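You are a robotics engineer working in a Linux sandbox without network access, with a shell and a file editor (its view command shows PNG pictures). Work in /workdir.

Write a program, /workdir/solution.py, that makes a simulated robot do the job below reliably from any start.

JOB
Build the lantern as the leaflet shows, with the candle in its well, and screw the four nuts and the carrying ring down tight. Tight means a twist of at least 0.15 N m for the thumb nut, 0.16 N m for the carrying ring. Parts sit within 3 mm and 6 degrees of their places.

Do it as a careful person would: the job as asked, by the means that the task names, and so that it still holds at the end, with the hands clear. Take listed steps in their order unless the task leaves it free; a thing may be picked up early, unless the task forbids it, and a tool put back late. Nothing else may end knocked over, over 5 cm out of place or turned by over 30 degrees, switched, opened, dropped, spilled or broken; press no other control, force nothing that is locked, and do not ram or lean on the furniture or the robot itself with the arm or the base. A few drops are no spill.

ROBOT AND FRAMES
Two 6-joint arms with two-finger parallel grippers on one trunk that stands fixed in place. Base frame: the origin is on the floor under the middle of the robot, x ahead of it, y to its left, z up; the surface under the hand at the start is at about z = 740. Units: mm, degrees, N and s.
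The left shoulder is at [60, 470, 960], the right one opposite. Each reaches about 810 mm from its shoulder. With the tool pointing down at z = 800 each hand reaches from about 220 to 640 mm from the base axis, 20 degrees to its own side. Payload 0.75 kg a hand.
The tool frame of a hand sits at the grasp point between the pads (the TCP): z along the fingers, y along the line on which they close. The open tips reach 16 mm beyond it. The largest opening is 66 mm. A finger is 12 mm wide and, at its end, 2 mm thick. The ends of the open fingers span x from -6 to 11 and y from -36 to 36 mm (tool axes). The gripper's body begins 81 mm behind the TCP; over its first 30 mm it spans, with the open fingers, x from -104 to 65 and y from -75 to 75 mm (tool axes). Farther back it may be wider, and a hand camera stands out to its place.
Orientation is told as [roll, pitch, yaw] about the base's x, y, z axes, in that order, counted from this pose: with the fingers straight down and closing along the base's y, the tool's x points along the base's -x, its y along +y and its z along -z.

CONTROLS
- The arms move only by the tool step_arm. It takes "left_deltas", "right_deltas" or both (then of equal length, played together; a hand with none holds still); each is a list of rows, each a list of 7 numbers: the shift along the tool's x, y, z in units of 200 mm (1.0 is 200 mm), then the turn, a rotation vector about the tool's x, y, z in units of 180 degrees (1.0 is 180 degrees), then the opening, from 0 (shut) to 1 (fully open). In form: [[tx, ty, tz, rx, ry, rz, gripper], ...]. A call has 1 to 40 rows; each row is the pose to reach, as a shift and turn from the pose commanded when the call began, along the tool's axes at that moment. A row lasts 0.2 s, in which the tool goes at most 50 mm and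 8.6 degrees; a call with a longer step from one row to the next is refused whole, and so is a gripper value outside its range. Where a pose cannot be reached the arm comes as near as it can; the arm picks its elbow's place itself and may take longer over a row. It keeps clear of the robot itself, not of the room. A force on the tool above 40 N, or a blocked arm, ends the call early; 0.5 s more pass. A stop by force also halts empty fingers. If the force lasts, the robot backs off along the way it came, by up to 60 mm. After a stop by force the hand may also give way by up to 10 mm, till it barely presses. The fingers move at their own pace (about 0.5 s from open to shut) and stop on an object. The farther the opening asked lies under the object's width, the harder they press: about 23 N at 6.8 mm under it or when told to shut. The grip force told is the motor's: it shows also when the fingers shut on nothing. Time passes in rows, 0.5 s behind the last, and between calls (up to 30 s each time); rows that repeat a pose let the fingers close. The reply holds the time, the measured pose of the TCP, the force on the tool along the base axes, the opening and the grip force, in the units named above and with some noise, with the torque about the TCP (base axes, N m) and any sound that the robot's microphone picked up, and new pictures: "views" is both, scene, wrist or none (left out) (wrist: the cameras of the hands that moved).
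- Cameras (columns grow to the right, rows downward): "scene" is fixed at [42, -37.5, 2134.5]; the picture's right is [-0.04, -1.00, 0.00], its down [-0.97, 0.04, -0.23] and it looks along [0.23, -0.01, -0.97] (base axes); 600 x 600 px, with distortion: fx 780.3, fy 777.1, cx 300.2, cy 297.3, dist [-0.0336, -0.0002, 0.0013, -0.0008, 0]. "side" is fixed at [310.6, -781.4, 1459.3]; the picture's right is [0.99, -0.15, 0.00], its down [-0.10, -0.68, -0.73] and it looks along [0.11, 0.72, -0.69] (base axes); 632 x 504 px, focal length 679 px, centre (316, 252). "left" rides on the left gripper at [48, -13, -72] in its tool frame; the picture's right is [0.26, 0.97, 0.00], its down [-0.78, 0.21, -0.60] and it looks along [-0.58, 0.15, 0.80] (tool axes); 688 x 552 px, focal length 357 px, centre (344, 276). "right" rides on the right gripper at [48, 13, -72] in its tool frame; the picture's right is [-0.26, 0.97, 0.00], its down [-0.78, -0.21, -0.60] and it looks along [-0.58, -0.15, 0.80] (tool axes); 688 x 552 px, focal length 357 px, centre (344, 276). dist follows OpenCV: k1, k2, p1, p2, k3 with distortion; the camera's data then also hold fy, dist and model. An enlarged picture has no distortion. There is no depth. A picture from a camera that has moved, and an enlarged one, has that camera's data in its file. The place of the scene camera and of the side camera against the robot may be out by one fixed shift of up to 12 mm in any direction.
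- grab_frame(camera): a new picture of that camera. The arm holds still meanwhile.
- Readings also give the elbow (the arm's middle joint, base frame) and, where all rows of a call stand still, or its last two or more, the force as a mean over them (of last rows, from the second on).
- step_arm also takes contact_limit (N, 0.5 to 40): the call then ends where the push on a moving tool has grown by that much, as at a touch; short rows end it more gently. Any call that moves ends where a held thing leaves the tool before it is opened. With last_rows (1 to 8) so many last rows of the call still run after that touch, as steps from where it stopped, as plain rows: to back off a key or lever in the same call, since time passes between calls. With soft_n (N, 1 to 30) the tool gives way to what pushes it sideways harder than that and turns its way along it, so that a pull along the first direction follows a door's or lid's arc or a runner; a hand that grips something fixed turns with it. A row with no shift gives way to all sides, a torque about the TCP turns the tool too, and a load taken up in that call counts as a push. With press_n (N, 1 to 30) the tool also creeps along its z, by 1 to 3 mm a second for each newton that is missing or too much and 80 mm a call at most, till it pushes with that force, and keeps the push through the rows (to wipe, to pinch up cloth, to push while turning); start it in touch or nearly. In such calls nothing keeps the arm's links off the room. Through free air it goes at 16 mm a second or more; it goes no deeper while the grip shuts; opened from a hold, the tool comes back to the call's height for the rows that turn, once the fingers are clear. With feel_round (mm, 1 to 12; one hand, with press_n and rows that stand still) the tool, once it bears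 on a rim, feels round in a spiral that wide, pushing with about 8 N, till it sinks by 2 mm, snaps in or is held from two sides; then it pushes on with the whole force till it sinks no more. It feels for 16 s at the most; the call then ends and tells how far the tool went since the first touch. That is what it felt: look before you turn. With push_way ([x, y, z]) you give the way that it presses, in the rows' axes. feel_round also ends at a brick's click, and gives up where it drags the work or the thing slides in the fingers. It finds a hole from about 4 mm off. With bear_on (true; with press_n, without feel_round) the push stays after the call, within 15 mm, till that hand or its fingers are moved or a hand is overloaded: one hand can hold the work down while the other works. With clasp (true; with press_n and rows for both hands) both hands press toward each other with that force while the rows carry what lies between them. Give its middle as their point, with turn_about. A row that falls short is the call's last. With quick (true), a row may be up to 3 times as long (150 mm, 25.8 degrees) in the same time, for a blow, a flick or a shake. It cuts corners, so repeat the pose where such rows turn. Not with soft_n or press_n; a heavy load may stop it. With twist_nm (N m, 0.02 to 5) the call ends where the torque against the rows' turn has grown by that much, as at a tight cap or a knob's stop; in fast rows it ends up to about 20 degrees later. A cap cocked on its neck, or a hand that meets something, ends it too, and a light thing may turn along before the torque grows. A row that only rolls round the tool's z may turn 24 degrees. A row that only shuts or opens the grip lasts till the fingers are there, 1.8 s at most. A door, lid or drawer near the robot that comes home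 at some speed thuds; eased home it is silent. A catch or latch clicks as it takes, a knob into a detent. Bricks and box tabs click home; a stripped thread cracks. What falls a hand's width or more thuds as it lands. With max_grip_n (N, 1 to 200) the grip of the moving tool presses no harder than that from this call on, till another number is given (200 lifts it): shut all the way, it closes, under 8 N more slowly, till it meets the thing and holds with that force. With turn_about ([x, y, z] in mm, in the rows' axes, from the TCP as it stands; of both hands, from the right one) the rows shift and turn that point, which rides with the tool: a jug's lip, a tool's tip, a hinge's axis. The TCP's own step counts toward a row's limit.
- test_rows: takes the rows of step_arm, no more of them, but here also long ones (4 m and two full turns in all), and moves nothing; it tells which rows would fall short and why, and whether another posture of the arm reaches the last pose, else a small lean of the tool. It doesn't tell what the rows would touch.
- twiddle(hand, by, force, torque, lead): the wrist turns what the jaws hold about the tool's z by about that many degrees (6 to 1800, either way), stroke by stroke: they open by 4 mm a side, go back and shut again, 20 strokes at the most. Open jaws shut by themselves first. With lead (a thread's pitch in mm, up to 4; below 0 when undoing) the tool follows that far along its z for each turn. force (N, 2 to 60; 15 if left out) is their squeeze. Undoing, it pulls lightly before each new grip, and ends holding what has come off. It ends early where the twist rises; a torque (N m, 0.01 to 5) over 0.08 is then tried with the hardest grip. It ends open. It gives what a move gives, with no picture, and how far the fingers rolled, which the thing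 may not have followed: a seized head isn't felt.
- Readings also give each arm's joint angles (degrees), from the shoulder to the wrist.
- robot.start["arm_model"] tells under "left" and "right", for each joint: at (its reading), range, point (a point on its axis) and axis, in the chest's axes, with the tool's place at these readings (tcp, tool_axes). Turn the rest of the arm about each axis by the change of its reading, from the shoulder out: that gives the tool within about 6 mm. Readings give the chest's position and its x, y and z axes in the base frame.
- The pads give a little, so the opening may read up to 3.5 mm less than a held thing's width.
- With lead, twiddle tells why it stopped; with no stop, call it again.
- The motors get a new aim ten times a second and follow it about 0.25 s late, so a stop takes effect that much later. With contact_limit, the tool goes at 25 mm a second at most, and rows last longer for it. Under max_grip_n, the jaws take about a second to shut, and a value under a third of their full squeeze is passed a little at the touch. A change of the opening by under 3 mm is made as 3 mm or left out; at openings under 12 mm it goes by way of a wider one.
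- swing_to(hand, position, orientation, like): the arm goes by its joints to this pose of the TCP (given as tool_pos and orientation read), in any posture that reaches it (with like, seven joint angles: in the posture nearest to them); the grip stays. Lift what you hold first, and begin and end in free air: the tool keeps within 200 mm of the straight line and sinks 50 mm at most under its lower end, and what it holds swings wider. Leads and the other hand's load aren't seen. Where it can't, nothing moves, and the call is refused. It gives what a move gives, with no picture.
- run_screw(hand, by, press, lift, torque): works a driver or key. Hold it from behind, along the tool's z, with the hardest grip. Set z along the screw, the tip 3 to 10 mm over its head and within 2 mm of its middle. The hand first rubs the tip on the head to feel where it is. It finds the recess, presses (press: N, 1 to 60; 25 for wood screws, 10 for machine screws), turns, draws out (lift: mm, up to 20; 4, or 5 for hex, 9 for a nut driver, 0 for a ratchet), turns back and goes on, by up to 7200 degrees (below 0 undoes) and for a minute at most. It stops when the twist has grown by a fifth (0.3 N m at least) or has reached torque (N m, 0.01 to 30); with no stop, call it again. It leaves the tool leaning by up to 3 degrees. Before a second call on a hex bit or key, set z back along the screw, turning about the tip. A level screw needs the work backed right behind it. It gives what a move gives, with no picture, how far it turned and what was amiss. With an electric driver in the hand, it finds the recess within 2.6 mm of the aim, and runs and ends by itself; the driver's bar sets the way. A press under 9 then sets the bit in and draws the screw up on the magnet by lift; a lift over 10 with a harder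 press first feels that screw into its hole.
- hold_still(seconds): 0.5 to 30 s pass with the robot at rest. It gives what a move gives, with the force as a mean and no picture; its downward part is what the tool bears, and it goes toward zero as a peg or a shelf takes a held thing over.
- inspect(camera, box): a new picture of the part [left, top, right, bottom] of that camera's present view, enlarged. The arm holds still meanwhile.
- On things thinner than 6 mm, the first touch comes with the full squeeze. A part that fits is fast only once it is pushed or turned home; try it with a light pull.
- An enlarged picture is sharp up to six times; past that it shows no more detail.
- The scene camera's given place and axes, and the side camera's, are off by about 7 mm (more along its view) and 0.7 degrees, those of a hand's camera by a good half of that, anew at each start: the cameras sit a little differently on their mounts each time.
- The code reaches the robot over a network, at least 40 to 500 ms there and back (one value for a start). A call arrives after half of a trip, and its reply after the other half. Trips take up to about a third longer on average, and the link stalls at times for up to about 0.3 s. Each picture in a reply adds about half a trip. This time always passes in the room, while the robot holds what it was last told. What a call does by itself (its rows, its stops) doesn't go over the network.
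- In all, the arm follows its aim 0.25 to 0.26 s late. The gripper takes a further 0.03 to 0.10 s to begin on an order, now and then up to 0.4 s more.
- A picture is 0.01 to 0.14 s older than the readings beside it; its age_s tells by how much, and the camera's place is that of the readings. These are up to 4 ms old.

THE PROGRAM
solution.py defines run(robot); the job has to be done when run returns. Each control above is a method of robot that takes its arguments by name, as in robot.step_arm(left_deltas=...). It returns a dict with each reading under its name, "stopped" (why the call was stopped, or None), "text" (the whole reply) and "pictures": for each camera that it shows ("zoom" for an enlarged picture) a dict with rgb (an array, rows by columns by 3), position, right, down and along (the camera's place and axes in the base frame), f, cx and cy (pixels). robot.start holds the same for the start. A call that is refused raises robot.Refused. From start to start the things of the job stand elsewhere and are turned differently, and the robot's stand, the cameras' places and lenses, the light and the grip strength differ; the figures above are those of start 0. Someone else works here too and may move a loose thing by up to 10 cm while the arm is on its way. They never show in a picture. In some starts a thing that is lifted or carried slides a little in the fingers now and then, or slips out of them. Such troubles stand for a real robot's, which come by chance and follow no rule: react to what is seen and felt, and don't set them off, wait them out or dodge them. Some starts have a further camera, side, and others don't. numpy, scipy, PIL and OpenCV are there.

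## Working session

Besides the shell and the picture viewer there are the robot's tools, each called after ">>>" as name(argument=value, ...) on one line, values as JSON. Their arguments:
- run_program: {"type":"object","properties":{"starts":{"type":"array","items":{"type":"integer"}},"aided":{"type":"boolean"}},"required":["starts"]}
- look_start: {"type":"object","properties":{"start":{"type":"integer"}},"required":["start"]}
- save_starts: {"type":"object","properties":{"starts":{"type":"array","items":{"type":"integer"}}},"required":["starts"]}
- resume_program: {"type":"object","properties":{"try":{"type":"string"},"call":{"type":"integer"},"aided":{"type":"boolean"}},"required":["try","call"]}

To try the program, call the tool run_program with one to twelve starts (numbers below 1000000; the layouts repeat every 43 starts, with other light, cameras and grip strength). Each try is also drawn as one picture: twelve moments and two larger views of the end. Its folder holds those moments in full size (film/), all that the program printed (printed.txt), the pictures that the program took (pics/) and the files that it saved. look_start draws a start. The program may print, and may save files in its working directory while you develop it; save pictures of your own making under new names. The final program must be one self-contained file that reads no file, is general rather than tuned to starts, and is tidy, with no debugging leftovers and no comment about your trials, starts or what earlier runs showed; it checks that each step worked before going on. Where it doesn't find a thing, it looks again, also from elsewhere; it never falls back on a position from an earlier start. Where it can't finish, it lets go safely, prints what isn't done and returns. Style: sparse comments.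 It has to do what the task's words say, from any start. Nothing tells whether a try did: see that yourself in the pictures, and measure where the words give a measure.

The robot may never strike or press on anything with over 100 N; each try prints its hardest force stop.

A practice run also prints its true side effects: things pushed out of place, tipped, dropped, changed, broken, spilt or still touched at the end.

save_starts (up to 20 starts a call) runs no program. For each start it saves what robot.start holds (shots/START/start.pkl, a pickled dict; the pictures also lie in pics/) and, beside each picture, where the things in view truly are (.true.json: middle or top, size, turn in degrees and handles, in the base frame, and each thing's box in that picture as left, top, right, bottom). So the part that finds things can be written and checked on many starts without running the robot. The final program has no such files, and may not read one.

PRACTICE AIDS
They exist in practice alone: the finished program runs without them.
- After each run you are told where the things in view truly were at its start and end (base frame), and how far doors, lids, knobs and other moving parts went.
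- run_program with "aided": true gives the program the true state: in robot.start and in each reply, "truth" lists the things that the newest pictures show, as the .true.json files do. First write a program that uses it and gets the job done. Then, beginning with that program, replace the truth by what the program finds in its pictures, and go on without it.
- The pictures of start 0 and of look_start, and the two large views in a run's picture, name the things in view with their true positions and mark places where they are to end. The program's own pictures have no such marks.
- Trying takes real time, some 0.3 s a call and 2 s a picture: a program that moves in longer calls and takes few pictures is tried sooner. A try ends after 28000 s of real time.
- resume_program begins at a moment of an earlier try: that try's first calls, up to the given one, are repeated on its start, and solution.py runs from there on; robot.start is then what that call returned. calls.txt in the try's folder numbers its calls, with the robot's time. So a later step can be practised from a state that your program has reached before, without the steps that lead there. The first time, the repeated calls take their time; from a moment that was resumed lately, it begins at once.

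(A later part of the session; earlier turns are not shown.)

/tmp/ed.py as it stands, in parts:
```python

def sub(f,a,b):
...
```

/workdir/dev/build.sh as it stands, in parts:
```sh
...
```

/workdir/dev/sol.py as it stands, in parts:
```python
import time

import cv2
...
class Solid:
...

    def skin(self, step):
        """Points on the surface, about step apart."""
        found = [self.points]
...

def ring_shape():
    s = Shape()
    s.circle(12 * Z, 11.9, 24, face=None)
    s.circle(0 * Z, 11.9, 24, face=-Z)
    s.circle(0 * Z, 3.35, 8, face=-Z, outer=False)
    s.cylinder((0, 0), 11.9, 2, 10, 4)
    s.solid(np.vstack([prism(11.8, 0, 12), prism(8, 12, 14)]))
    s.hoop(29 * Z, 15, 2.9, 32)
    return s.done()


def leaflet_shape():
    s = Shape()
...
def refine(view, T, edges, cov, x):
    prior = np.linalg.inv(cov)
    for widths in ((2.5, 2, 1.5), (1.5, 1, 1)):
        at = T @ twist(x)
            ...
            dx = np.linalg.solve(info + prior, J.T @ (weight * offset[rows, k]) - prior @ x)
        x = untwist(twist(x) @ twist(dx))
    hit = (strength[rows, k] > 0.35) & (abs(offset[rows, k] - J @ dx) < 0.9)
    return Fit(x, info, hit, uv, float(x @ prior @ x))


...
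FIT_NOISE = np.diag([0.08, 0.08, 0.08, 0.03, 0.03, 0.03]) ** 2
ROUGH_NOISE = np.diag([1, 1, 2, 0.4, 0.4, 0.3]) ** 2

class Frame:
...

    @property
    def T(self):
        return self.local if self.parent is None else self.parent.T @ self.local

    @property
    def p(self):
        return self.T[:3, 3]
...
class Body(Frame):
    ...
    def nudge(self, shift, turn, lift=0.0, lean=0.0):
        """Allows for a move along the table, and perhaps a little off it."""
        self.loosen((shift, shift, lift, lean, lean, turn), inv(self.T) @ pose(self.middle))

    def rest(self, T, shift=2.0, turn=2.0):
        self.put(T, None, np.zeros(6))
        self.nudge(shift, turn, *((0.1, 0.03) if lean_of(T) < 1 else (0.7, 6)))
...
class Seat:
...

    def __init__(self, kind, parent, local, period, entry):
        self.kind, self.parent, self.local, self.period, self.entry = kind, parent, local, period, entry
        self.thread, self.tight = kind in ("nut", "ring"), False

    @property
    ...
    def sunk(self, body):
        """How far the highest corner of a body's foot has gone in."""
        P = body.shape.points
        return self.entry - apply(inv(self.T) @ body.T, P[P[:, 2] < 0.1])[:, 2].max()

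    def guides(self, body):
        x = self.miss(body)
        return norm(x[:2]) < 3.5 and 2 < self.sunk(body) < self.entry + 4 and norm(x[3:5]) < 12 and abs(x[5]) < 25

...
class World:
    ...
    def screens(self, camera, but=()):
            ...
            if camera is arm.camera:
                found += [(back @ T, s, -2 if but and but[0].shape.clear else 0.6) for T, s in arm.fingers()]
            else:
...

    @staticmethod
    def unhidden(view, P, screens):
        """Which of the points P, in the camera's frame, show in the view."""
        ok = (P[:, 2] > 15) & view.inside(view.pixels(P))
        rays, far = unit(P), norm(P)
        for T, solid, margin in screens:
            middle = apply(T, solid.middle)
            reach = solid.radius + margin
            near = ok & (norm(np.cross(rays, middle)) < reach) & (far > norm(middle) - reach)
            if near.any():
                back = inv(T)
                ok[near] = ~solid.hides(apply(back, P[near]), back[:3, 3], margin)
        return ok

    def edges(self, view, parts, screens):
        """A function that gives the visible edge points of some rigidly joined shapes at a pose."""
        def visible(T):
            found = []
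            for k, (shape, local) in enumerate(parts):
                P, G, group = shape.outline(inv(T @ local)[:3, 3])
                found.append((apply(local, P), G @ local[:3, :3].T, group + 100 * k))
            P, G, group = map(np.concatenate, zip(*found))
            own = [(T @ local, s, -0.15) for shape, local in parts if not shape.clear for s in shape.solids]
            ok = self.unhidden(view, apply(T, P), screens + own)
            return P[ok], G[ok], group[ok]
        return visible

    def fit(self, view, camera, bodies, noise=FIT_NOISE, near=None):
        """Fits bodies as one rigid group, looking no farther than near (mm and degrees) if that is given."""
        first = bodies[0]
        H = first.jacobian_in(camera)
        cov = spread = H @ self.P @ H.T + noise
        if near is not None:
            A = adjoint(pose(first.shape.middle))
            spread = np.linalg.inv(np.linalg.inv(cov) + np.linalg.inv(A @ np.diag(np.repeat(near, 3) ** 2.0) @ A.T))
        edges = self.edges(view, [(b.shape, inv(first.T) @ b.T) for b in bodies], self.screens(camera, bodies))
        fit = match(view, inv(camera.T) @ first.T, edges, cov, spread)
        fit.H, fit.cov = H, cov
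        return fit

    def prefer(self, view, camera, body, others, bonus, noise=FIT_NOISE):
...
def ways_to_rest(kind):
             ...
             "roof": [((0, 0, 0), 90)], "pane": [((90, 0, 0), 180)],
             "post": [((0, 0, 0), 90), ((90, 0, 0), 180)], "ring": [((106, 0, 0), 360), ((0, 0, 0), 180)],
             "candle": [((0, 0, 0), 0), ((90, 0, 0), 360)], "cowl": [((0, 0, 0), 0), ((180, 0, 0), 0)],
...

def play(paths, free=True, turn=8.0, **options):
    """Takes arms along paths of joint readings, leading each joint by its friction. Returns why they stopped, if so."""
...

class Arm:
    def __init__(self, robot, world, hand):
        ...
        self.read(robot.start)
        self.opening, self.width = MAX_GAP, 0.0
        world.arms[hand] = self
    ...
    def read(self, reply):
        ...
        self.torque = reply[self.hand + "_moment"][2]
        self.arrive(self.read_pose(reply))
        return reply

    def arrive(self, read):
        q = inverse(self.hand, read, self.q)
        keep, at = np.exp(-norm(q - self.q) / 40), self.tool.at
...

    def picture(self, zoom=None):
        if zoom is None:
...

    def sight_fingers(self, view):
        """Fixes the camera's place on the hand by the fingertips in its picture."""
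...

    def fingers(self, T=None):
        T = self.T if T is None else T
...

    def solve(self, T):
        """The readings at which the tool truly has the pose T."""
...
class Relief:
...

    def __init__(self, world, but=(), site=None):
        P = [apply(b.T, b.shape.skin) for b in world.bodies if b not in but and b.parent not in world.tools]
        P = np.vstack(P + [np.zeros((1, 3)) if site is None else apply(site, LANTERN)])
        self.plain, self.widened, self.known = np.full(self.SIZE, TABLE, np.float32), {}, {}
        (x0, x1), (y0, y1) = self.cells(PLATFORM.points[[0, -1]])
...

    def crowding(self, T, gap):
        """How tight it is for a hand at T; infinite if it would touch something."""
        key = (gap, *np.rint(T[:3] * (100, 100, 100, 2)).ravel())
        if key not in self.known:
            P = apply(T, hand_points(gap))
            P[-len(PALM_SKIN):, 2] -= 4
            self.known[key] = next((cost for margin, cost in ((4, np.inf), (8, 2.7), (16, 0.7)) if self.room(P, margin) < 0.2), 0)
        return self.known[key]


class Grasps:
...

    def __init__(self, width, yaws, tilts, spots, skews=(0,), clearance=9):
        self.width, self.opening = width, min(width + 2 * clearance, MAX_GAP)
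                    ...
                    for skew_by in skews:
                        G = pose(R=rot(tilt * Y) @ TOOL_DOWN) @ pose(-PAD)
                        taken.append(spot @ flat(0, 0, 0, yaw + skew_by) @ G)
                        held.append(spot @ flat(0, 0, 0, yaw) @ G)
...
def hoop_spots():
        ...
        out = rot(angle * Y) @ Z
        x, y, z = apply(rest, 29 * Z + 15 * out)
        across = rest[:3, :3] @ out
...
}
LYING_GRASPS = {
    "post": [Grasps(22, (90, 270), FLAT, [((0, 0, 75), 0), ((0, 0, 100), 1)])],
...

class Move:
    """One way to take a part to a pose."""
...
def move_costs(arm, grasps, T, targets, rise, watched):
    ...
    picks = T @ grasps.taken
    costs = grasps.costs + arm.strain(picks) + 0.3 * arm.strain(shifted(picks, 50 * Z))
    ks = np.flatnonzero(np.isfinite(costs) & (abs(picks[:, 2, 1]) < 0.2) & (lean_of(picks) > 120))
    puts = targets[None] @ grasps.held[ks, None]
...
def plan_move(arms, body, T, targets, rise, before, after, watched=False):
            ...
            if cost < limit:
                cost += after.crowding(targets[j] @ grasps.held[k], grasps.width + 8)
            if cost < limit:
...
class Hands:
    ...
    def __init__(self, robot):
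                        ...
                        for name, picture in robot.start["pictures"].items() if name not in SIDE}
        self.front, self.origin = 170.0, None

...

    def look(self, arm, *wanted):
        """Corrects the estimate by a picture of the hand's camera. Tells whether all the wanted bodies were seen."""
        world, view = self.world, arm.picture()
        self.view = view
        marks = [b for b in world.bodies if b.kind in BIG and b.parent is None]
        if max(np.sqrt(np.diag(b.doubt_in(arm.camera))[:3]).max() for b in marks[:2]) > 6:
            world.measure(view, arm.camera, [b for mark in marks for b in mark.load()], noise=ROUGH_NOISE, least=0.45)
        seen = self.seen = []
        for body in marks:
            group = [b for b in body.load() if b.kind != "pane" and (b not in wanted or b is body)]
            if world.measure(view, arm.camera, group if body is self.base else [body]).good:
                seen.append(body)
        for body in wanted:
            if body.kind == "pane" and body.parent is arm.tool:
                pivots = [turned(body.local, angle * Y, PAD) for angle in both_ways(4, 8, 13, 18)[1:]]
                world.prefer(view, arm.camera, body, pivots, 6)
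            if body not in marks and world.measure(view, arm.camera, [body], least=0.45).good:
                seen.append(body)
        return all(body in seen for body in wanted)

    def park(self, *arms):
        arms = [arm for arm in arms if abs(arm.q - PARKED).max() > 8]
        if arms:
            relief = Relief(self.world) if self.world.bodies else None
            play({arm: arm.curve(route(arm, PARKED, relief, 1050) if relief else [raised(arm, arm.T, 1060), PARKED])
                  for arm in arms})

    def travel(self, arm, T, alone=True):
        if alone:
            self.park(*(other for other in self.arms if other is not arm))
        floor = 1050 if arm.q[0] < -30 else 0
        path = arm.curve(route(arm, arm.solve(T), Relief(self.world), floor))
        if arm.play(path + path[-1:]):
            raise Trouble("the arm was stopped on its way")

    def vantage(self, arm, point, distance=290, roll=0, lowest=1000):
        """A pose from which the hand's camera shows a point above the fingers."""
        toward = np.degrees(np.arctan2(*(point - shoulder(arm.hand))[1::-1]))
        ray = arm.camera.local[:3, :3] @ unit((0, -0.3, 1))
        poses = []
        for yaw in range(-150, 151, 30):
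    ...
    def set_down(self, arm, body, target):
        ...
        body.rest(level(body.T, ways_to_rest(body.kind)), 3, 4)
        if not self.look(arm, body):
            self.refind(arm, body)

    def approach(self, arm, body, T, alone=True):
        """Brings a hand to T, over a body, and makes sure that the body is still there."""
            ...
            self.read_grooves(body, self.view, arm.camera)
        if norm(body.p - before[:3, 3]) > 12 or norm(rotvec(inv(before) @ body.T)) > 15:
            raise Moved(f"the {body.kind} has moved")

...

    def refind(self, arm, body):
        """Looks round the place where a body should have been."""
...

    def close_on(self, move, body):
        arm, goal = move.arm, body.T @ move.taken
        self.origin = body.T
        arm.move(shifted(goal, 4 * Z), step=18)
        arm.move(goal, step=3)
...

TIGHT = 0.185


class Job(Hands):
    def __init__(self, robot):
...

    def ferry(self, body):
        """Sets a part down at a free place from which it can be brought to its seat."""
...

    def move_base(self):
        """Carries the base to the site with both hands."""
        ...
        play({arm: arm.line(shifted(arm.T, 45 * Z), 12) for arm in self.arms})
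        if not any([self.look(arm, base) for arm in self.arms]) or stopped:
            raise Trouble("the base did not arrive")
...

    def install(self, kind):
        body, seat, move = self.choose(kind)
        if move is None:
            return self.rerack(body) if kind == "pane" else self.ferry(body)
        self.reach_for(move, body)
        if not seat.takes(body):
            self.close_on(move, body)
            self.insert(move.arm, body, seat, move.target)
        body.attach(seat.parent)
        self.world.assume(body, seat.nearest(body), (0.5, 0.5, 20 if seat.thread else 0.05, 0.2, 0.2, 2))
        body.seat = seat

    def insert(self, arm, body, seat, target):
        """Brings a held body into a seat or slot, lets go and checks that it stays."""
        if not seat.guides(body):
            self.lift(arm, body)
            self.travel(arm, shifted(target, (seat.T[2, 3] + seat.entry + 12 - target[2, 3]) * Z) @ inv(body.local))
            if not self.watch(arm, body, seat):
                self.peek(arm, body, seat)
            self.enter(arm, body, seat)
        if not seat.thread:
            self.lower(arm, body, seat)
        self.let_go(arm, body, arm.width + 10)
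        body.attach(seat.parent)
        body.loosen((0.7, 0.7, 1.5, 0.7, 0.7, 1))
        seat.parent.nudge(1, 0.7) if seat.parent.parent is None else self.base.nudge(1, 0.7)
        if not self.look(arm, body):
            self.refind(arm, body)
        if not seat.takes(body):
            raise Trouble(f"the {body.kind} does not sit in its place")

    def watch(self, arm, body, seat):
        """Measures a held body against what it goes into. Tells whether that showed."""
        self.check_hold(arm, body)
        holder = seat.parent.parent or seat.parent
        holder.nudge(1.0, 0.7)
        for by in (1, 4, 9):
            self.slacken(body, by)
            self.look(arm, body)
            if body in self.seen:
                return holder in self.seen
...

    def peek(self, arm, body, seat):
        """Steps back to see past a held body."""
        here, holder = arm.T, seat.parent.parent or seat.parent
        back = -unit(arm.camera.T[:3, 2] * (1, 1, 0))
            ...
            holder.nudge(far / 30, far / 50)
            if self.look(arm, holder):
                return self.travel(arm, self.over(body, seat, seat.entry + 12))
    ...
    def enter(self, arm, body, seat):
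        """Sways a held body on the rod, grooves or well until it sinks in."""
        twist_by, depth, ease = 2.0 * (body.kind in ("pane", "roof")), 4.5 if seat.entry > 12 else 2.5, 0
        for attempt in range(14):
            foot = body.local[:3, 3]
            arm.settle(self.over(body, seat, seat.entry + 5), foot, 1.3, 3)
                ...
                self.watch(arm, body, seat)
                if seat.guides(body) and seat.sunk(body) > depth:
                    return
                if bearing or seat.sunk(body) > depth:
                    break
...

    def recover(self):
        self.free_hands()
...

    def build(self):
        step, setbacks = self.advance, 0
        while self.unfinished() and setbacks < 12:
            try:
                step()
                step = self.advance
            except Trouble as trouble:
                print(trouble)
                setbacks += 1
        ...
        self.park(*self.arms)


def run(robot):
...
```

```bash
cd /workdir; cp -r dev/src dev/src_v2; cat > /tmp/e1.py <<'E'
exec(open('/tmp/ed.py').read())
sub('10_geom','import time\n','from functools import cache\n')
sub('20_shapes','    def skin(self, step):','    @cache\n    def skin(self, step):')
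cut('20_shapes','def ring_shape','def leaflet_shape','''def ring_shape():
    s = Shape()
    s.circle(10.8 * Z, 11.9, 28)
    s.circle(0 * Z, 11.9, 28, face=-Z)
    s.circle(0 * Z, 3.35, 8, face=-Z, outer=False)
    s.cylinder((0, 0), 11.9, 2, 9, 4)
    s.solid(np.vstack([prism(11.8, 0, 10.8), prism(3, 11, 13.5)]))
    s.hoop(28.7 * Z, 15, 2.9, 40)
    return s.done()


''')
sub('30_view','for widths in ((2.5, 2, 1.5), (1.5, 1, 1)):','for round_, widths in enumerate([(2.5, 2, 1.5)] + 3 * [(1.5, 1, 1)]):')
sub('30_view','''        x = untwist(twist(x) @ twist(dx))
''','''        x = untwist(twist(x) @ twist(dx))
        if round_ and np.std(J @ dx) < 0.3:
            break
''')
sub('40_world','''ROUGH_NOISE = np''','''EDGE_ON_NOISE = np.diag([1.5, 0.08, 1.5, 0.03, 1.5, 0.03]) ** 2
ROUGH_NOISE = np''')
sub('40_world','''        self.loosen((shift, shift, lift, lean, lean, turn), inv(self.T) @ pose(self.middle))
''','''        self.loosen((shift, shift, lift, lean, lean, turn), inv(self.T) @ pose(self.middle))
        if lean_of(self.T) > 30:
            self.loosen((0.3, 0.3, 0.3, 2, 2, 12))
''')
sub('40_world','''    def __init__(self, kind, parent, local, period, entry):
        self.kind, self.parent, self.local, self.period, self.entry = kind, parent, local, period, entry
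''','''    def __init__(self, kind, parent, local, period, entry):
        self.kind, self.parent, self.local, self.period, self.entry = kind, parent, local, period, entry
        self.bite = {"ring": 1.3, "nut": 2.5, "candle": 2.5}.get(kind, 4.5)
''')
sub('40_world','''    @property
    def done(self):''','''    @property
    def holder(self):
        return self.parent.parent or self.parent

    @property
    def done(self):''')
sub('40_world','''        """How far the highest corner of a body's foot has gone in."""
        P = body.shape.points
        return self.entry - apply(inv(self.T) @ body.T, P[P[:, 2] < 0.1])[:, 2].max()
''','''        """How far a body's foot has gone in; of a wide one, its highest corner."""
        P = body.shape.points * (self.kind in ("pane", "roof"))
        return self.entry - apply(inv(self.T) @ body.T, P[P[:, 2] < 0.1])[:, 2].max()
''')
sub('40_world','norm(x[:2]) < 3.5 and 2 < self.sunk(body) <','norm(x[:2]) < 3.5 and 0.6 * self.bite < self.sunk(body) <')
sub('45_find','"ring": [((106, 0, 0), 360)','"ring": [((104, 0, 0), 360)')
cut('50_arm','def play(paths','class Arm','''def strides(arms, a, b):
    """The aims that lead from a to b in rows that are short enough."""
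    x = np.array([untwist(inv(forward(arm.hand, p)) @ forward(arm.hand, q)) for arm, p, q in zip(arms, a, b)])
    ends = np.linspace(a, b, 2 + int(max(norm(x[:, :3]).max() / 46, norm(x[:, 3:]).max() / 8)))
    return [b] if len(ends) == 2 else [aim for p, q in zip(ends, ends[1:]) for aim in strides(arms, p, q)]


def play(paths, free=True, **options):
    """Takes arms along paths of joint readings, leading each joint by its friction. Returns why they stopped, if so."""
    arms = list(paths)
    count = max(map(len, paths.values()))
    todo = [np.array([paths[arm][min(k, len(paths[arm]) - 1)] for arm in arms]) for k in range(count)]
    while todo:
        start = before = np.array([arm.q for arm in arms])
        aims = [np.array([arm.aim for arm in arms])]
        lead = aims[0] - start
        while todo and len(aims) < 36:
            lead = np.clip(lead + 4 * (todo[0] - before), -FRICTION, FRICTION)
            before = todo.pop(0)
            aims += strides(arms, aims[-1], before + lead)
        if len(aims) > 41:
            todo.insert(0, before)
        aims = np.array(aims[1:41])
        rows = {arm.hand + "_deltas": arm.rows(aims[:, k]) for k, arm in enumerate(arms)}
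        reply = arms[0].robot.step_arm(**rows, **options)
        for k, arm in enumerate(arms):
            arm.read(reply)
            arm.aim = arm.q.copy() if reply["stopped"] else aims[-1, k]
            if free and not reply["stopped"]:
                lag = arm.aim - arm.q
                stuck = lag - np.clip(lag, -1.3 * FRICTION, 1.3 * FRICTION)
                arm.aim = arm.aim - np.where(abs(arm.q - start[k]) > 0.15, 0.7 * (lag - lead[k]), stuck)
        if reply["stopped"]:
            return reply["stopped"]
    return None


''')
sub('50_arm','self.opening, self.width = MAX_GAP, 0.0','self.opening, self.width, self.view = MAX_GAP, 0.0, None')
sub('50_arm','''    @property
    def gripping(self):''','''    @property
    def parked(self):
        return abs(self.q - PARKED).max() < 8

    @property
    def gripping(self):''')
sub('50_arm','self.arrive(self.read_pose(reply))','self.arrive(self.read_pose(reply), np.delete(reply[self.hand + "_joint angles"], 2))')
sub('50_arm','''    def arrive(self, read):
        q = inverse(self.hand, read, self.q)''','''    def arrive(self, read, near):
        q = inverse(self.hand, read, near)''')
cut('50_arm','    def picture(self','    def sight_fingers','''    def picture(self):
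        self.view = View(self.robot.grab_frame(camera=self.hand)["pictures"][self.hand])
        self.arrive(self.view.told @ inv(self.mount), self.q)
        return self.view

''')
cut('50_arm','    def fingers(self','    def solve','''    def fingers(self, T):
        return [(T @ pose(side * self.gap / 2 * Y), solid) for side, solid in FINGERS.items()]

    def solids(self, q=None):
        q = self.q if q is None else q
        T, points, limbs = self.pose_at(q), chain(self.hand, q + self.joints.offsets)[2], []
        for a, b in (points[1:3], points[2:4]):
            z = unit(b - a)
            y = unit(np.cross(Z, z))
            limbs.append((pose(a, np.array([np.cross(y, z), y, z]).T), LIMB))
        return self.fingers(T) + [(T, s) for s in PALM + [LENS]] + limbs

    def skin(self, q=None):
        return np.vstack([apply(T, solid.skin(20)) for T, solid in self.solids(q)])

''')
sub('40_world','arm.fingers()','arm.fingers(arm.T)')
sub('60_plan','''    def __init__(self, world, but=(), site=None):
        P = [apply(b.T, b.shape.skin) for b in world.bodies if b not in but and b.parent not in world.tools]
        P = np.vstack(P + [np.zeros((1, 3)) if site is None else apply(site, LANTERN)])
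''','''    def __init__(self, world, but=(), site=None, walls=np.zeros((1, 3))):
        P = [apply(b.T, b.shape.skin) for b in world.bodies if b not in but and b.parent not in world.tools]
        P = np.vstack(P + [walls + 1000 * Z] + ([] if site is None else [apply(site, LANTERN)]))
''')
sub('60_plan','walls=np.zeros((1, 3))','walls=np.zeros((0, 3))')
sub('60_plan','''    def crowding(self, T, gap):
        """How tight it is for a hand at T; infinite if it would touch something."""
        key = (gap, *np.rint(T[:3] * (100, 100, 100, 2)).ravel())
        if key not in self.known:
            P = apply(T, hand_points(gap))
            P[-len(PALM_SKIN):, 2] -= 4
            self.known[key] = next((cost for margin, cost in ((4, np.inf), (8, 2.7), (16, 0.7)) if self.room(P, margin) < 0.2), 0)
        return self.known[key]
''','''    def crowding(self, T, gap, least=4):
        """How tight it is for a hand at T; infinite with less than the least margin."""
        key = (gap, least, *np.rint(T[:3] * (100, 100, 100, 2)).ravel())
        if key not in self.known:
            P = apply(T, hand_points(gap))
            P[-len(PALM_SKIN):, 2] -= 4
            steps = ((least, np.inf), (8, 2.7), (16, 0.7))
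            self.known[key] = next((cost for margin, cost in steps if self.room(P, margin) < 0.2), 0)
        return self.known[key]
''')
sub('60_plan','grasps.width + 8)','grasps.width + 8, 8 if body.kind == "candle" else 4)')
sub('60_plan','skews=(0,), clearance=9):','skews=(0,), clearance=9, deeper=0):')
sub('60_plan','@ pose(-PAD)\n','@ pose(deeper * Z - PAD)\n')
sub('60_plan','apply(rest, 29 * Z + 15 * out)','apply(rest, 28.7 * Z + 15 * out)')
cut('60_plan','LYING_GRASPS = {','class Move','''ROLLED = [side + roll for side in (90, 270) for roll in both_ways(11, 22, 33)]
LYING_GRASPS = {
    "post": [Grasps(22, (90, 270), FLAT, [((0, 0, 75), 0), ((0, 0, 100), 1)], deeper=3)],
    "candle": [Grasps(44, ROUND, FLAT, [((0, 0, 40), 0)], clearance=8, deeper=8)],
    "ring": [Grasps(24, ROLLED, FLAT + [122, -122, 138, -138], [((0, 0, 6), 0)], clearance=12, deeper=4.5),
             Grasps(6, (0, 180), STEEP, hoop_spots(), clearance=6.5)],
}


''')
sub('60_plan','''    costs = grasps.costs + arm.strain(picks) + 0.3 * arm.strain(shifted(picks, 50 * Z))
''','''    costs = grasps.costs + arm.strain(picks) + 0.3 * arm.strain(shifted(picks, 50 * Z)) + 8 * abs(picks[:, 2, 1])
''')

cut('70_hands','    def look(self','    def park','''    def look(self, arm, *wanted):
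        """Corrects the estimate by a picture of the hand's camera. Returns the bodies that were seen."""
        world, view, camera, seen = self.world, arm.picture(), arm.camera, []
        marks = [b for b in world.bodies if b.kind in BIG and b.parent is None]
        apart = [b for b in wanted if b not in marks]
        if max(np.sqrt(np.diag(b.doubt_in(camera))[:3]).max() for b in marks[:2]) > 6:
            world.measure(view, camera, [b for mark in marks for b in mark.load()], noise=ROUGH_NOISE, least=0.45)
        for body in marks:
            group = [b for b in body.load() if b.kind != "pane" and not any(map(b.under, apart))]
            if world.measure(view, camera, group if body is self.base else [body]).good:
                seen.append(body)
        for body in apart:
            edge_on = body.kind == "pane" and abs(unit(camera.p - body.middle) @ body.T[:3, 1]) < 0.3
            group = [b for b in body.load() if b is body or b not in apart]
            if world.measure(view, camera, group, least=0.5, noise=EDGE_ON_NOISE if edge_on else FIT_NOISE).good:
                seen.append(body)
        return seen

    def sees(self, arm, body):
        """Whether a body shows to this hand or to one that stands by."""
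        return any([body in self.look(eye, body) for eye in self.eyes(arm)])

    def eyes(self, arm):
        return [other for other in self.arms if other is not arm and not other.parked] + [arm]

    def stand_by(self, arm, point, facing=None):
        """Brings the free hand to where it sees a point from the side, clear of the working arm."""
        other = next(other for other in self.arms if other is not arm)
        self.park(other)
        relief, lens = Relief(self.world, walls=arm.skin()), other.camera.local
        ray, options = lens[:3, :3] @ unit((0, -0.25, 1)), []
        for toward in range(0, 360, 12):
            for tilt in (22, 32, 42):
                R = rot(toward * Z) @ rot(-tilt * Y) @ TOOL_DOWN
                askew = 0 if facing is None else 1 - abs(R @ ray @ facing)
                options += [(12 * askew ** 2 + far / 60, pose(point - R @ (lens[:3, 3] + far * ray), R))
                            for far in (230, 270, 310, 360) if askew < 0.6]
        costs, poses = map(np.array, zip(*options))
        costs = costs + 0.5 * other.strain(poses)
        for q in other.solve(poses[np.argsort(costs)[:np.isfinite(costs).sum()]]):
            if relief.room(other.skin(q), 40) > 25:
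                path = other.curve(route(other, q, Relief(self.world), 1050))
                if all(relief.room(other.skin(at), 30) > 10 for at in path):
                    return other.play(path + path[-1:])

''')
sub('70_hands','arms = [arm for arm in arms if abs(arm.q - PARKED).max() > 8]','arms = [arm for arm in arms if not arm.parked]')
sub('70_hands','self.front, self.origin = 170.0, None','self.front, self.places = 170.0, None')
sub('70_hands','''        self.origin = body.T
''','')
sub('70_hands','''        if not self.look(arm, body):
            self.refind(arm, body)

    def approach''','''        self.confirm(arm, body)

    def approach''')
sub('70_hands','''        if not self.look(arm, body):
            self.refind(arm, body)
        if body.kind == "post":
            self.read_grooves(body, self.view, arm.camera)''','''        self.confirm(arm, body)
        if body.kind == "post":
            self.read_grooves(body, arm.view, arm.camera)''')
sub('70_hands','''        if norm(body.p - before[:3, 3]) > 12 or norm(rotvec(inv(before) @ body.T)) > 15:
''','''        if norm(body.p - before[:3, 3]) > 12 or norm(rotvec(inv(before) @ body.T)) > 12:
''')
cut('70_hands','    def refind','    def close_on','''    def confirm(self, arm, body):
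        """Makes sure that a body is at or near its estimate."""
        for slack in (0, 10):
            body.nudge(slack, 0.8 * slack, slack / 5, slack / 5)
            if self.sees(arm, body):
                return
        body.forget()
        self.discover(Sight(self.world, arm.view, arm.camera), [body])
        raise Moved(f"the {body.kind} is not where it was")

''')

cut('80_job','    def ferry(self','    def move_base','''    def free_places(self, body, rest, relief):
        """Where on the table there is room for a body in the pose rest, the handiest places first."""
        size = int(norm(apply(rest, body.shape.points)[:, :2]).max())
        places = self.places[relief.height(self.places, size + 18) < TABLE + 1]
        strain = np.min([arm.strain(upright(arm, places + 20 * Z)) for arm in self.arms], 0).clip(0, 9)
        hemmed = sum(relief.height(places, size + margin) > TABLE + 30 for margin in (36, 60, 90))
        picked = []
        for place in places[np.argsort(norm(places - body.p) / 150 + strain + hemmed)]:
            if len(picked) < 30 and all(norm(place - other) > 40 for other in picked):
                picked.append(place)
        return picked

    def stopovers(self, body):
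        """Free slots, or else free places on the table: for each, the poses that the body may take there."""
        for slot in self.world.slots.get(body.kind, []):
            if slot.empty:
                yield slot, slot.targets()
        if body.kind not in self.world.slots:
            ways = [rest for rest, _ in ways_to_rest(body.kind)][:1 + (body.kind == "ring")]
            rests = [centred(body, rest @ flat(0, 0, 0, roll)) for rest in ways for roll in (0, 180)[:len(ways)]]
            for place in self.free_places(body, rests[0], Relief(self.world, [body], self.site)):
                yield None, [flat(*place, yaw) @ rest for rest in rests for yaw in range(0, 360, 30)]

    def ferry(self, body, limit=np.inf):
        """Sets a part down where it is easier than limit to bring it to its seat. Tells whether it did."""
        before, after, options = Relief(self.world, [body]), Relief(self.world, [body], self.site), []
        for slot, targets in self.stopovers(body):
            if body.kind == "ring":
                targets = [T for T in targets if T[:3, 2] @ Z * body.T[2, 2] > 0 and T[2, :3] @ body.T[2, :3] > 0.5]
                targets = [T for T in targets if self.can_take(body, T, self.site)]
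            move = targets and plan_move(self.arms, body, body.T, targets, 30, before, after)
            onward = move and self.can_take(body, move.target, self.site)
            if onward:
                options.append((0.5 * move.cost + onward.cost, onward.cost, move, slot))
            if len(options) >= 4:
                break
        options = [option for option in options if option[1] < limit]
        if not options and limit == np.inf:
            raise Trouble(f"the {body.kind} cannot be brought to its place")
        if options:
            _, _, move, slot = min(options, key=lambda option: option[0])
            self.reach_for(move, body)
            self.close_on(move, body)
            self.stow(move.arm, body, slot, move.target)
        return bool(options)

    def stow(self, arm, body, slot, target):
        if slot:
            self.insert(arm, body, slot, target)
        else:
            self.lift(arm, body)
            self.set_down(arm, body, target)

''')
sub('80_job','T[:3, 2] @ Z * body.T[2, 2] > 0 and ','')
sub('80_job','''class Job(Hands):''','''def centred(body, rest):
    return shifted(rest, -apply(rest, body.shape.middle) * (1, 1, 0))


class Job(Hands):''')
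sub('80_job','if not any([self.look(arm, base) for arm in self.arms]) or stopped:','if not self.sees(self.arms[0], base) or stopped:')
cut('80_job','    def install(self','    def peek','''    def install(self, kind):
        body, seat, move = self.choose(kind)
        if move is None:
            return self.ferry(body)
        if move.cost > 13 and not seat.guides(body) and self.ferry(body, move.cost - 5):
            return
        self.reach_for(move, body)
        if not seat.takes(body):
            self.close_on(move, body)
            self.insert(move.arm, body, seat, move.target)
        body.attach(seat.parent)
        self.world.assume(body, seat.nearest(body), (0.5, 0.5, 20 if seat.thread else 0.05, 0.2, 0.2, 2))
        body.seat = seat
        if kind == "pane":
            self.review_posts(self.eyes(move.arm)[0])

    def review_posts(self, arm):
        """Notes the posts that the hand's last picture shows lifted onto the rims of their sockets."""
        for seat in self.seats["post"]:
            post = seat.body
            if post and self.world.prefer(arm.view, arm.camera, post, [shifted(seat.local, 5 * Z)], 5):
                post.seat = None
                post.loosen((1, 1, 1, 0.5, 0.5, 5))

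    def insert(self, arm, body, seat, target):
        """Brings a held body into a seat or slot, lets go and checks that it stays."""
        guided = seat.guides(body)
        if not guided:
            self.lift(arm, body)
            self.travel(arm, shifted(target, (seat.T[2, 3] + seat.entry + 12 - target[2, 3]) * Z) @ inv(body.local))
            self.check_hold(arm, body)
        if body.kind in ("pane", "ring"):
            self.stand_by(arm, apply(seat.T, (seat.entry + 10) * Z), seat.T[:3, 1] if body.kind == "pane" else None)
        if not self.watch(arm, body, seat, 2) and not guided:
            self.peek(arm, body, seat)
        if not guided:
            self.enter(arm, body, seat)
        if not seat.thread:
            self.lower(arm, body, seat)
        self.let_go(arm, body, arm.width + 10)
        body.attach(seat.parent)
        body.loosen((0.7, 0.7, 1.5, 0.7, 0.7, 1))
        seat.holder.nudge(1, 0.7)
        self.confirm(arm, body)
        if not seat.takes(body):
            raise Trouble(f"the {body.kind} does not sit in its place")

    def watch(self, arm, body, seat, slack=1):
        """Measures a held body against what it goes into. Tells whether that showed."""
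        self.check_hold(arm, body)
        seat.holder.nudge(1.0, 0.7)
        first, *others = self.eyes(arm)
        for by in (slack, 4, 9):
            self.slacken(body, by)
            seen = self.look(first, seat.parent, body)
            if body in seen:
                break
        seen += [b for eye in others for b in self.look(eye, seat.parent, body)]
        if body not in seen:
            raise Trouble(f"the {body.kind} was not seen in the hand")
        return seat.holder in seen or seat.parent in seen

''')
sub('80_job','here, holder = arm.T, seat.parent.parent or seat.parent','here, holder = arm.T, seat.holder')
sub('80_job','if self.look(arm, holder):','if holder in self.look(arm):')
sub('80_job','''twist_by, depth, ease = 2.0 * (body.kind in ("pane", "roof")), 4.5 if seat.entry > 12 else 2.5, 0''','''twist_by, ease = 2.0 * (body.kind in ("pane", "roof")), 0''')
sub('80_job','if seat.guides(body) and seat.sunk(body) > depth:','if seat.guides(body) and seat.sunk(body) > seat.bite:')
sub('80_job','if bearing or seat.sunk(body) > depth:','if bearing or seat.sunk(body) > seat.bite:')
sub('80_job','''        for attempt in range(14):
            height, middle''','''        for attempt in range(14 if body.kind == "post" else 7):
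            height, middle''')
cut('80_job','    @staticmethod\n    def stroke_start','    def recover','''    @staticmethod
    def stroke_start(arm, seat, height=0.0, ahead=1.0):
        """The tool's pose with the wrist wound back over a nut or the ring, whose axis lies ahead of the tool's."""
        body, way = seat.body, SIDE[arm.hand]
        at = apply(seat.T, (0, 0, max(seat.miss(body)[2], 0) + height + (4.5 if body.kind == "ring" else 6.5)))
        q = arm.solve(upright(arm, at) @ arm.wrist.local @ arm.tool.local)
        q[5] = -158 * way
        if body.kind == "ring":
            askew = wrap(yaw_of(arm.pose_at(q) @ pose(R=TOOL_DOWN)) - yaw_of(body.T) - 68, 180) + 68
            q[5] += way * np.clip(askew, 0, 136)
        return arm.pose_at(q) @ pose(-ahead * X)

    def screw(self, seat):
        """Turns a nut or the ring down stroke by stroke, and then tightens it slowly."""
        body, ring = seat.body, seat.kind == "ring"
        arm = min(self.arms, key=lambda arm: arm.strain(upright(arm, body.p + 20 * Z)))
        width, opening, span, clear = (24, 50, 180, 55) if ring else (20.5, 31, 316, 26)
        arm.opening, snug, firm = opening, False, 0
        self.approach(arm, body, self.stroke_start(arm, seat, clear))
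        arm.move(self.stroke_start(arm, seat, 4), step=12)
        for _ in range(24):
            arm.settle(self.stroke_start(arm, seat, ahead=3 if snug else 1), PAD, 1.2, 4)
            arm.shut(width)
            self.check_hold(arm, body)
            start = arm.q[5]
            twisted = self.tighten(arm) if snug else 0
            snug = twisted > 0.1 if snug else bool(arm.roll(span, 12, twist_nm=0.15))
            firm += (twisted > TIGHT) + (twisted > TIGHT + 0.035)
            by = abs(arm.q[5] - start)
            body.local = body.local @ flat(0, 0, -by / 360, -by)
            body.loosen((0.2, 0.2, 0.5, 0.3, 0.3, 4 + 6 * snug))
            arm.grip(opening)
            if firm < 2:
                arm.roll(-by, 23.5)
            self.base.nudge(1.5, 1 + 3 * snug)
            self.confirm(arm, body)
            if firm >= 2:
                seat.tight = seat.holds(body)
                break
        arm.rise(clear + 20)
        if not seat.tight:
            raise Trouble(f"the {body.kind} did not come tight")

    @staticmethod
    def tighten(arm):
        """Turns on in small steps until the twist is ample or the pads slip. Returns the twist held."""
        torques = []
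        while len(torques) < 3 or (len(torques) < 11 and arm.gripping and np.mean(torques[-3:]) < TIGHT + 0.055):
            arm.roll(4, 1.5)
            torques.append(arm.torque)
        return np.convolve(torques, np.ones(3) / 3, "valid").max()

    def put_back(self, arm, body):
        """Sets a held body down wherever that is easiest."""
        relief = Relief(self.world)
        options = [(slot, T) for slot, targets in self.stopovers(body) for T in targets]
        tools = np.array([T for _, T in options]).reshape(-1, 4, 4) @ inv(body.local)
        costs = arm.strain(tools) + arm.strain(shifted(tools, 40 * Z)) + norm(tools[:, :3, 3] - arm.tool.p) / 200
        for k in np.argsort(costs)[:np.isfinite(costs).sum()]:
            if np.isfinite(relief.crowding(tools[k], arm.width + 14)):
                return self.stow(arm, body, *options[k])
        raise Trouble(f"there is no place to set the {body.kind} down")

    def free_hands(self):
        """Leaves a held part on its guide or at a free place, and raises the hands."""
        for arm in self.arms:
            body = arm.held
            seats = self.seats[body.kind] + self.world.slots.get(body.kind, []) if body else []
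            seat = next((seat for seat in seats if seat.guides(body)), None)
            if body and not arm.gripping:
                body.forget()
            elif seat:
                self.let_go(arm, body, arm.width + 10)
                body.attach(seat.parent)
                body.loosen((1, 1, 8, 2, 2, 2))
                self.confirm(arm, body)
            elif body:
                self.put_back(arm, body)
            if arm.opening == 0:
                arm.play([arm.q], free=False)
                arm.grip(min(arm.gap + 12, MAX_GAP))
                arm.rise(50)

''')
sub('80_job','TIGHT = 0.185','TIGHT = 0.18')
cut('80_job','    def build(self','def run','''    def build(self):
        step, setbacks = self.advance, 0
        for _ in range(100):
            if setbacks > 15 or not self.unfinished():
                break
            try:
                step()
                step = self.advance
            except (Trouble, self.robot.Refused) as trouble:
                print(trouble)
                setbacks += 1
                step = self.advance if isinstance(trouble, Moved) else self.recover
        self.withdraw()

    def withdraw(self):
        for _ in range(3):
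            try:
                self.free_hands()
                self.park(*self.arms)
                break
            except (Trouble, self.robot.Refused) as trouble:
                print(trouble)
        left = [f"a {seat.kind} is not {'tight' if seat.body else 'in its place'}" for seat in self.unfinished()]
        print("Not done: " + "; ".join(left) if left else "The lantern is built.")


''')
E
python3 /tmp/e1.py && bash dev/build.sh && grep -n "self.look(\|refind\|\.seen\|self.view\b\|rerack\|origin\|time\.\|arrive(" dev/src/[678]*.py
```

```text
dev/src/70_hands.py:49:        return any([body in self.look(eye, body) for eye in self.eyes(arm)])
dev/src/70_hands.py:114:            self.look(arm)
dev/src/70_hands.py:143:                        self.look(arm)
dev/src/70_hands.py:169:        self.look(arm, body)
dev/src/80_job.py:265:            seen = self.look(first, seat.parent, body)
dev/src/80_job.py:268:        seen += [b for eye in others for b in self.look(eye, seat.parent, body)]
dev/src/80_job.py:280:            if holder in self.look(arm):
```

```bash
cd /workdir; ls; ls dev dev/src; wc -l dev/src/* dev/*.py
```

```text
dev
pics
runs
shots
solution.py
start0
view
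dev:
__pycache__
ba.pkl
ba2.pkl
ba3.pkl
build.sh
cal.pkl
col.pkl
dims.py
dry.py
dryall.sh
h.py
hj.py
ld.py
lg
lib0.py
mont.py
mv
plot.py
sol.py
src
src_v1
src_v2
t1.py
t10.py
t11.py
t12.py
t13.py
t14.py
t2.py
t20.py
t21.py
t22.py
t23.py
t24.py
t25.py
t3.py
t4.py
t5.py
t6.py
t7.py
t8.py
t9.py
tab.py
vis0.py

dev/src:
10_geom.py
20_shapes.py
30_view.py
40_world.py
45_find.py
50_arm.py
60_plan.py
70_hands.py
80_job.py
   144 dev/src/10_geom.py
   282 dev/src/20_shapes.py
   159 dev/src/30_view.py
   295 dev/src/40_world.py
   188 dev/src/45_find.py
   232 dev/src/50_arm.py
   220 dev/src/60_plan.py
   238 dev/src/70_hands.py
   471 dev/src/80_job.py
    49 dev/dims.py
    51 dev/dry.py
    80 dev/h.py
   112 dev/hj.py
    15 dev/ld.py
    74 dev/lib0.py
    13 dev/mont.py
    14 dev/plot.py
  2229 dev/sol.py
    14 dev/t1.py
    12 dev/t10.py
    18 dev/t11.py
    13 dev/t12.py
    11 dev/t13.py
    10 dev/t14.py
     7 dev/t2.py
    13 dev/t20.py
    53 dev/t21.py
    10 dev/t22.py
     6 dev/t23.py
    32 dev/t24.py
    19 dev/t25.py
    17 dev/t3.py
    30 dev/t4.py
    31 dev/t5.py
    23 dev/t6.py
    20 dev/t7.py
    39 dev/t8.py
    27 dev/t9.py
    12 dev/tab.py
   132 dev/vis0.py
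  5415 total
```

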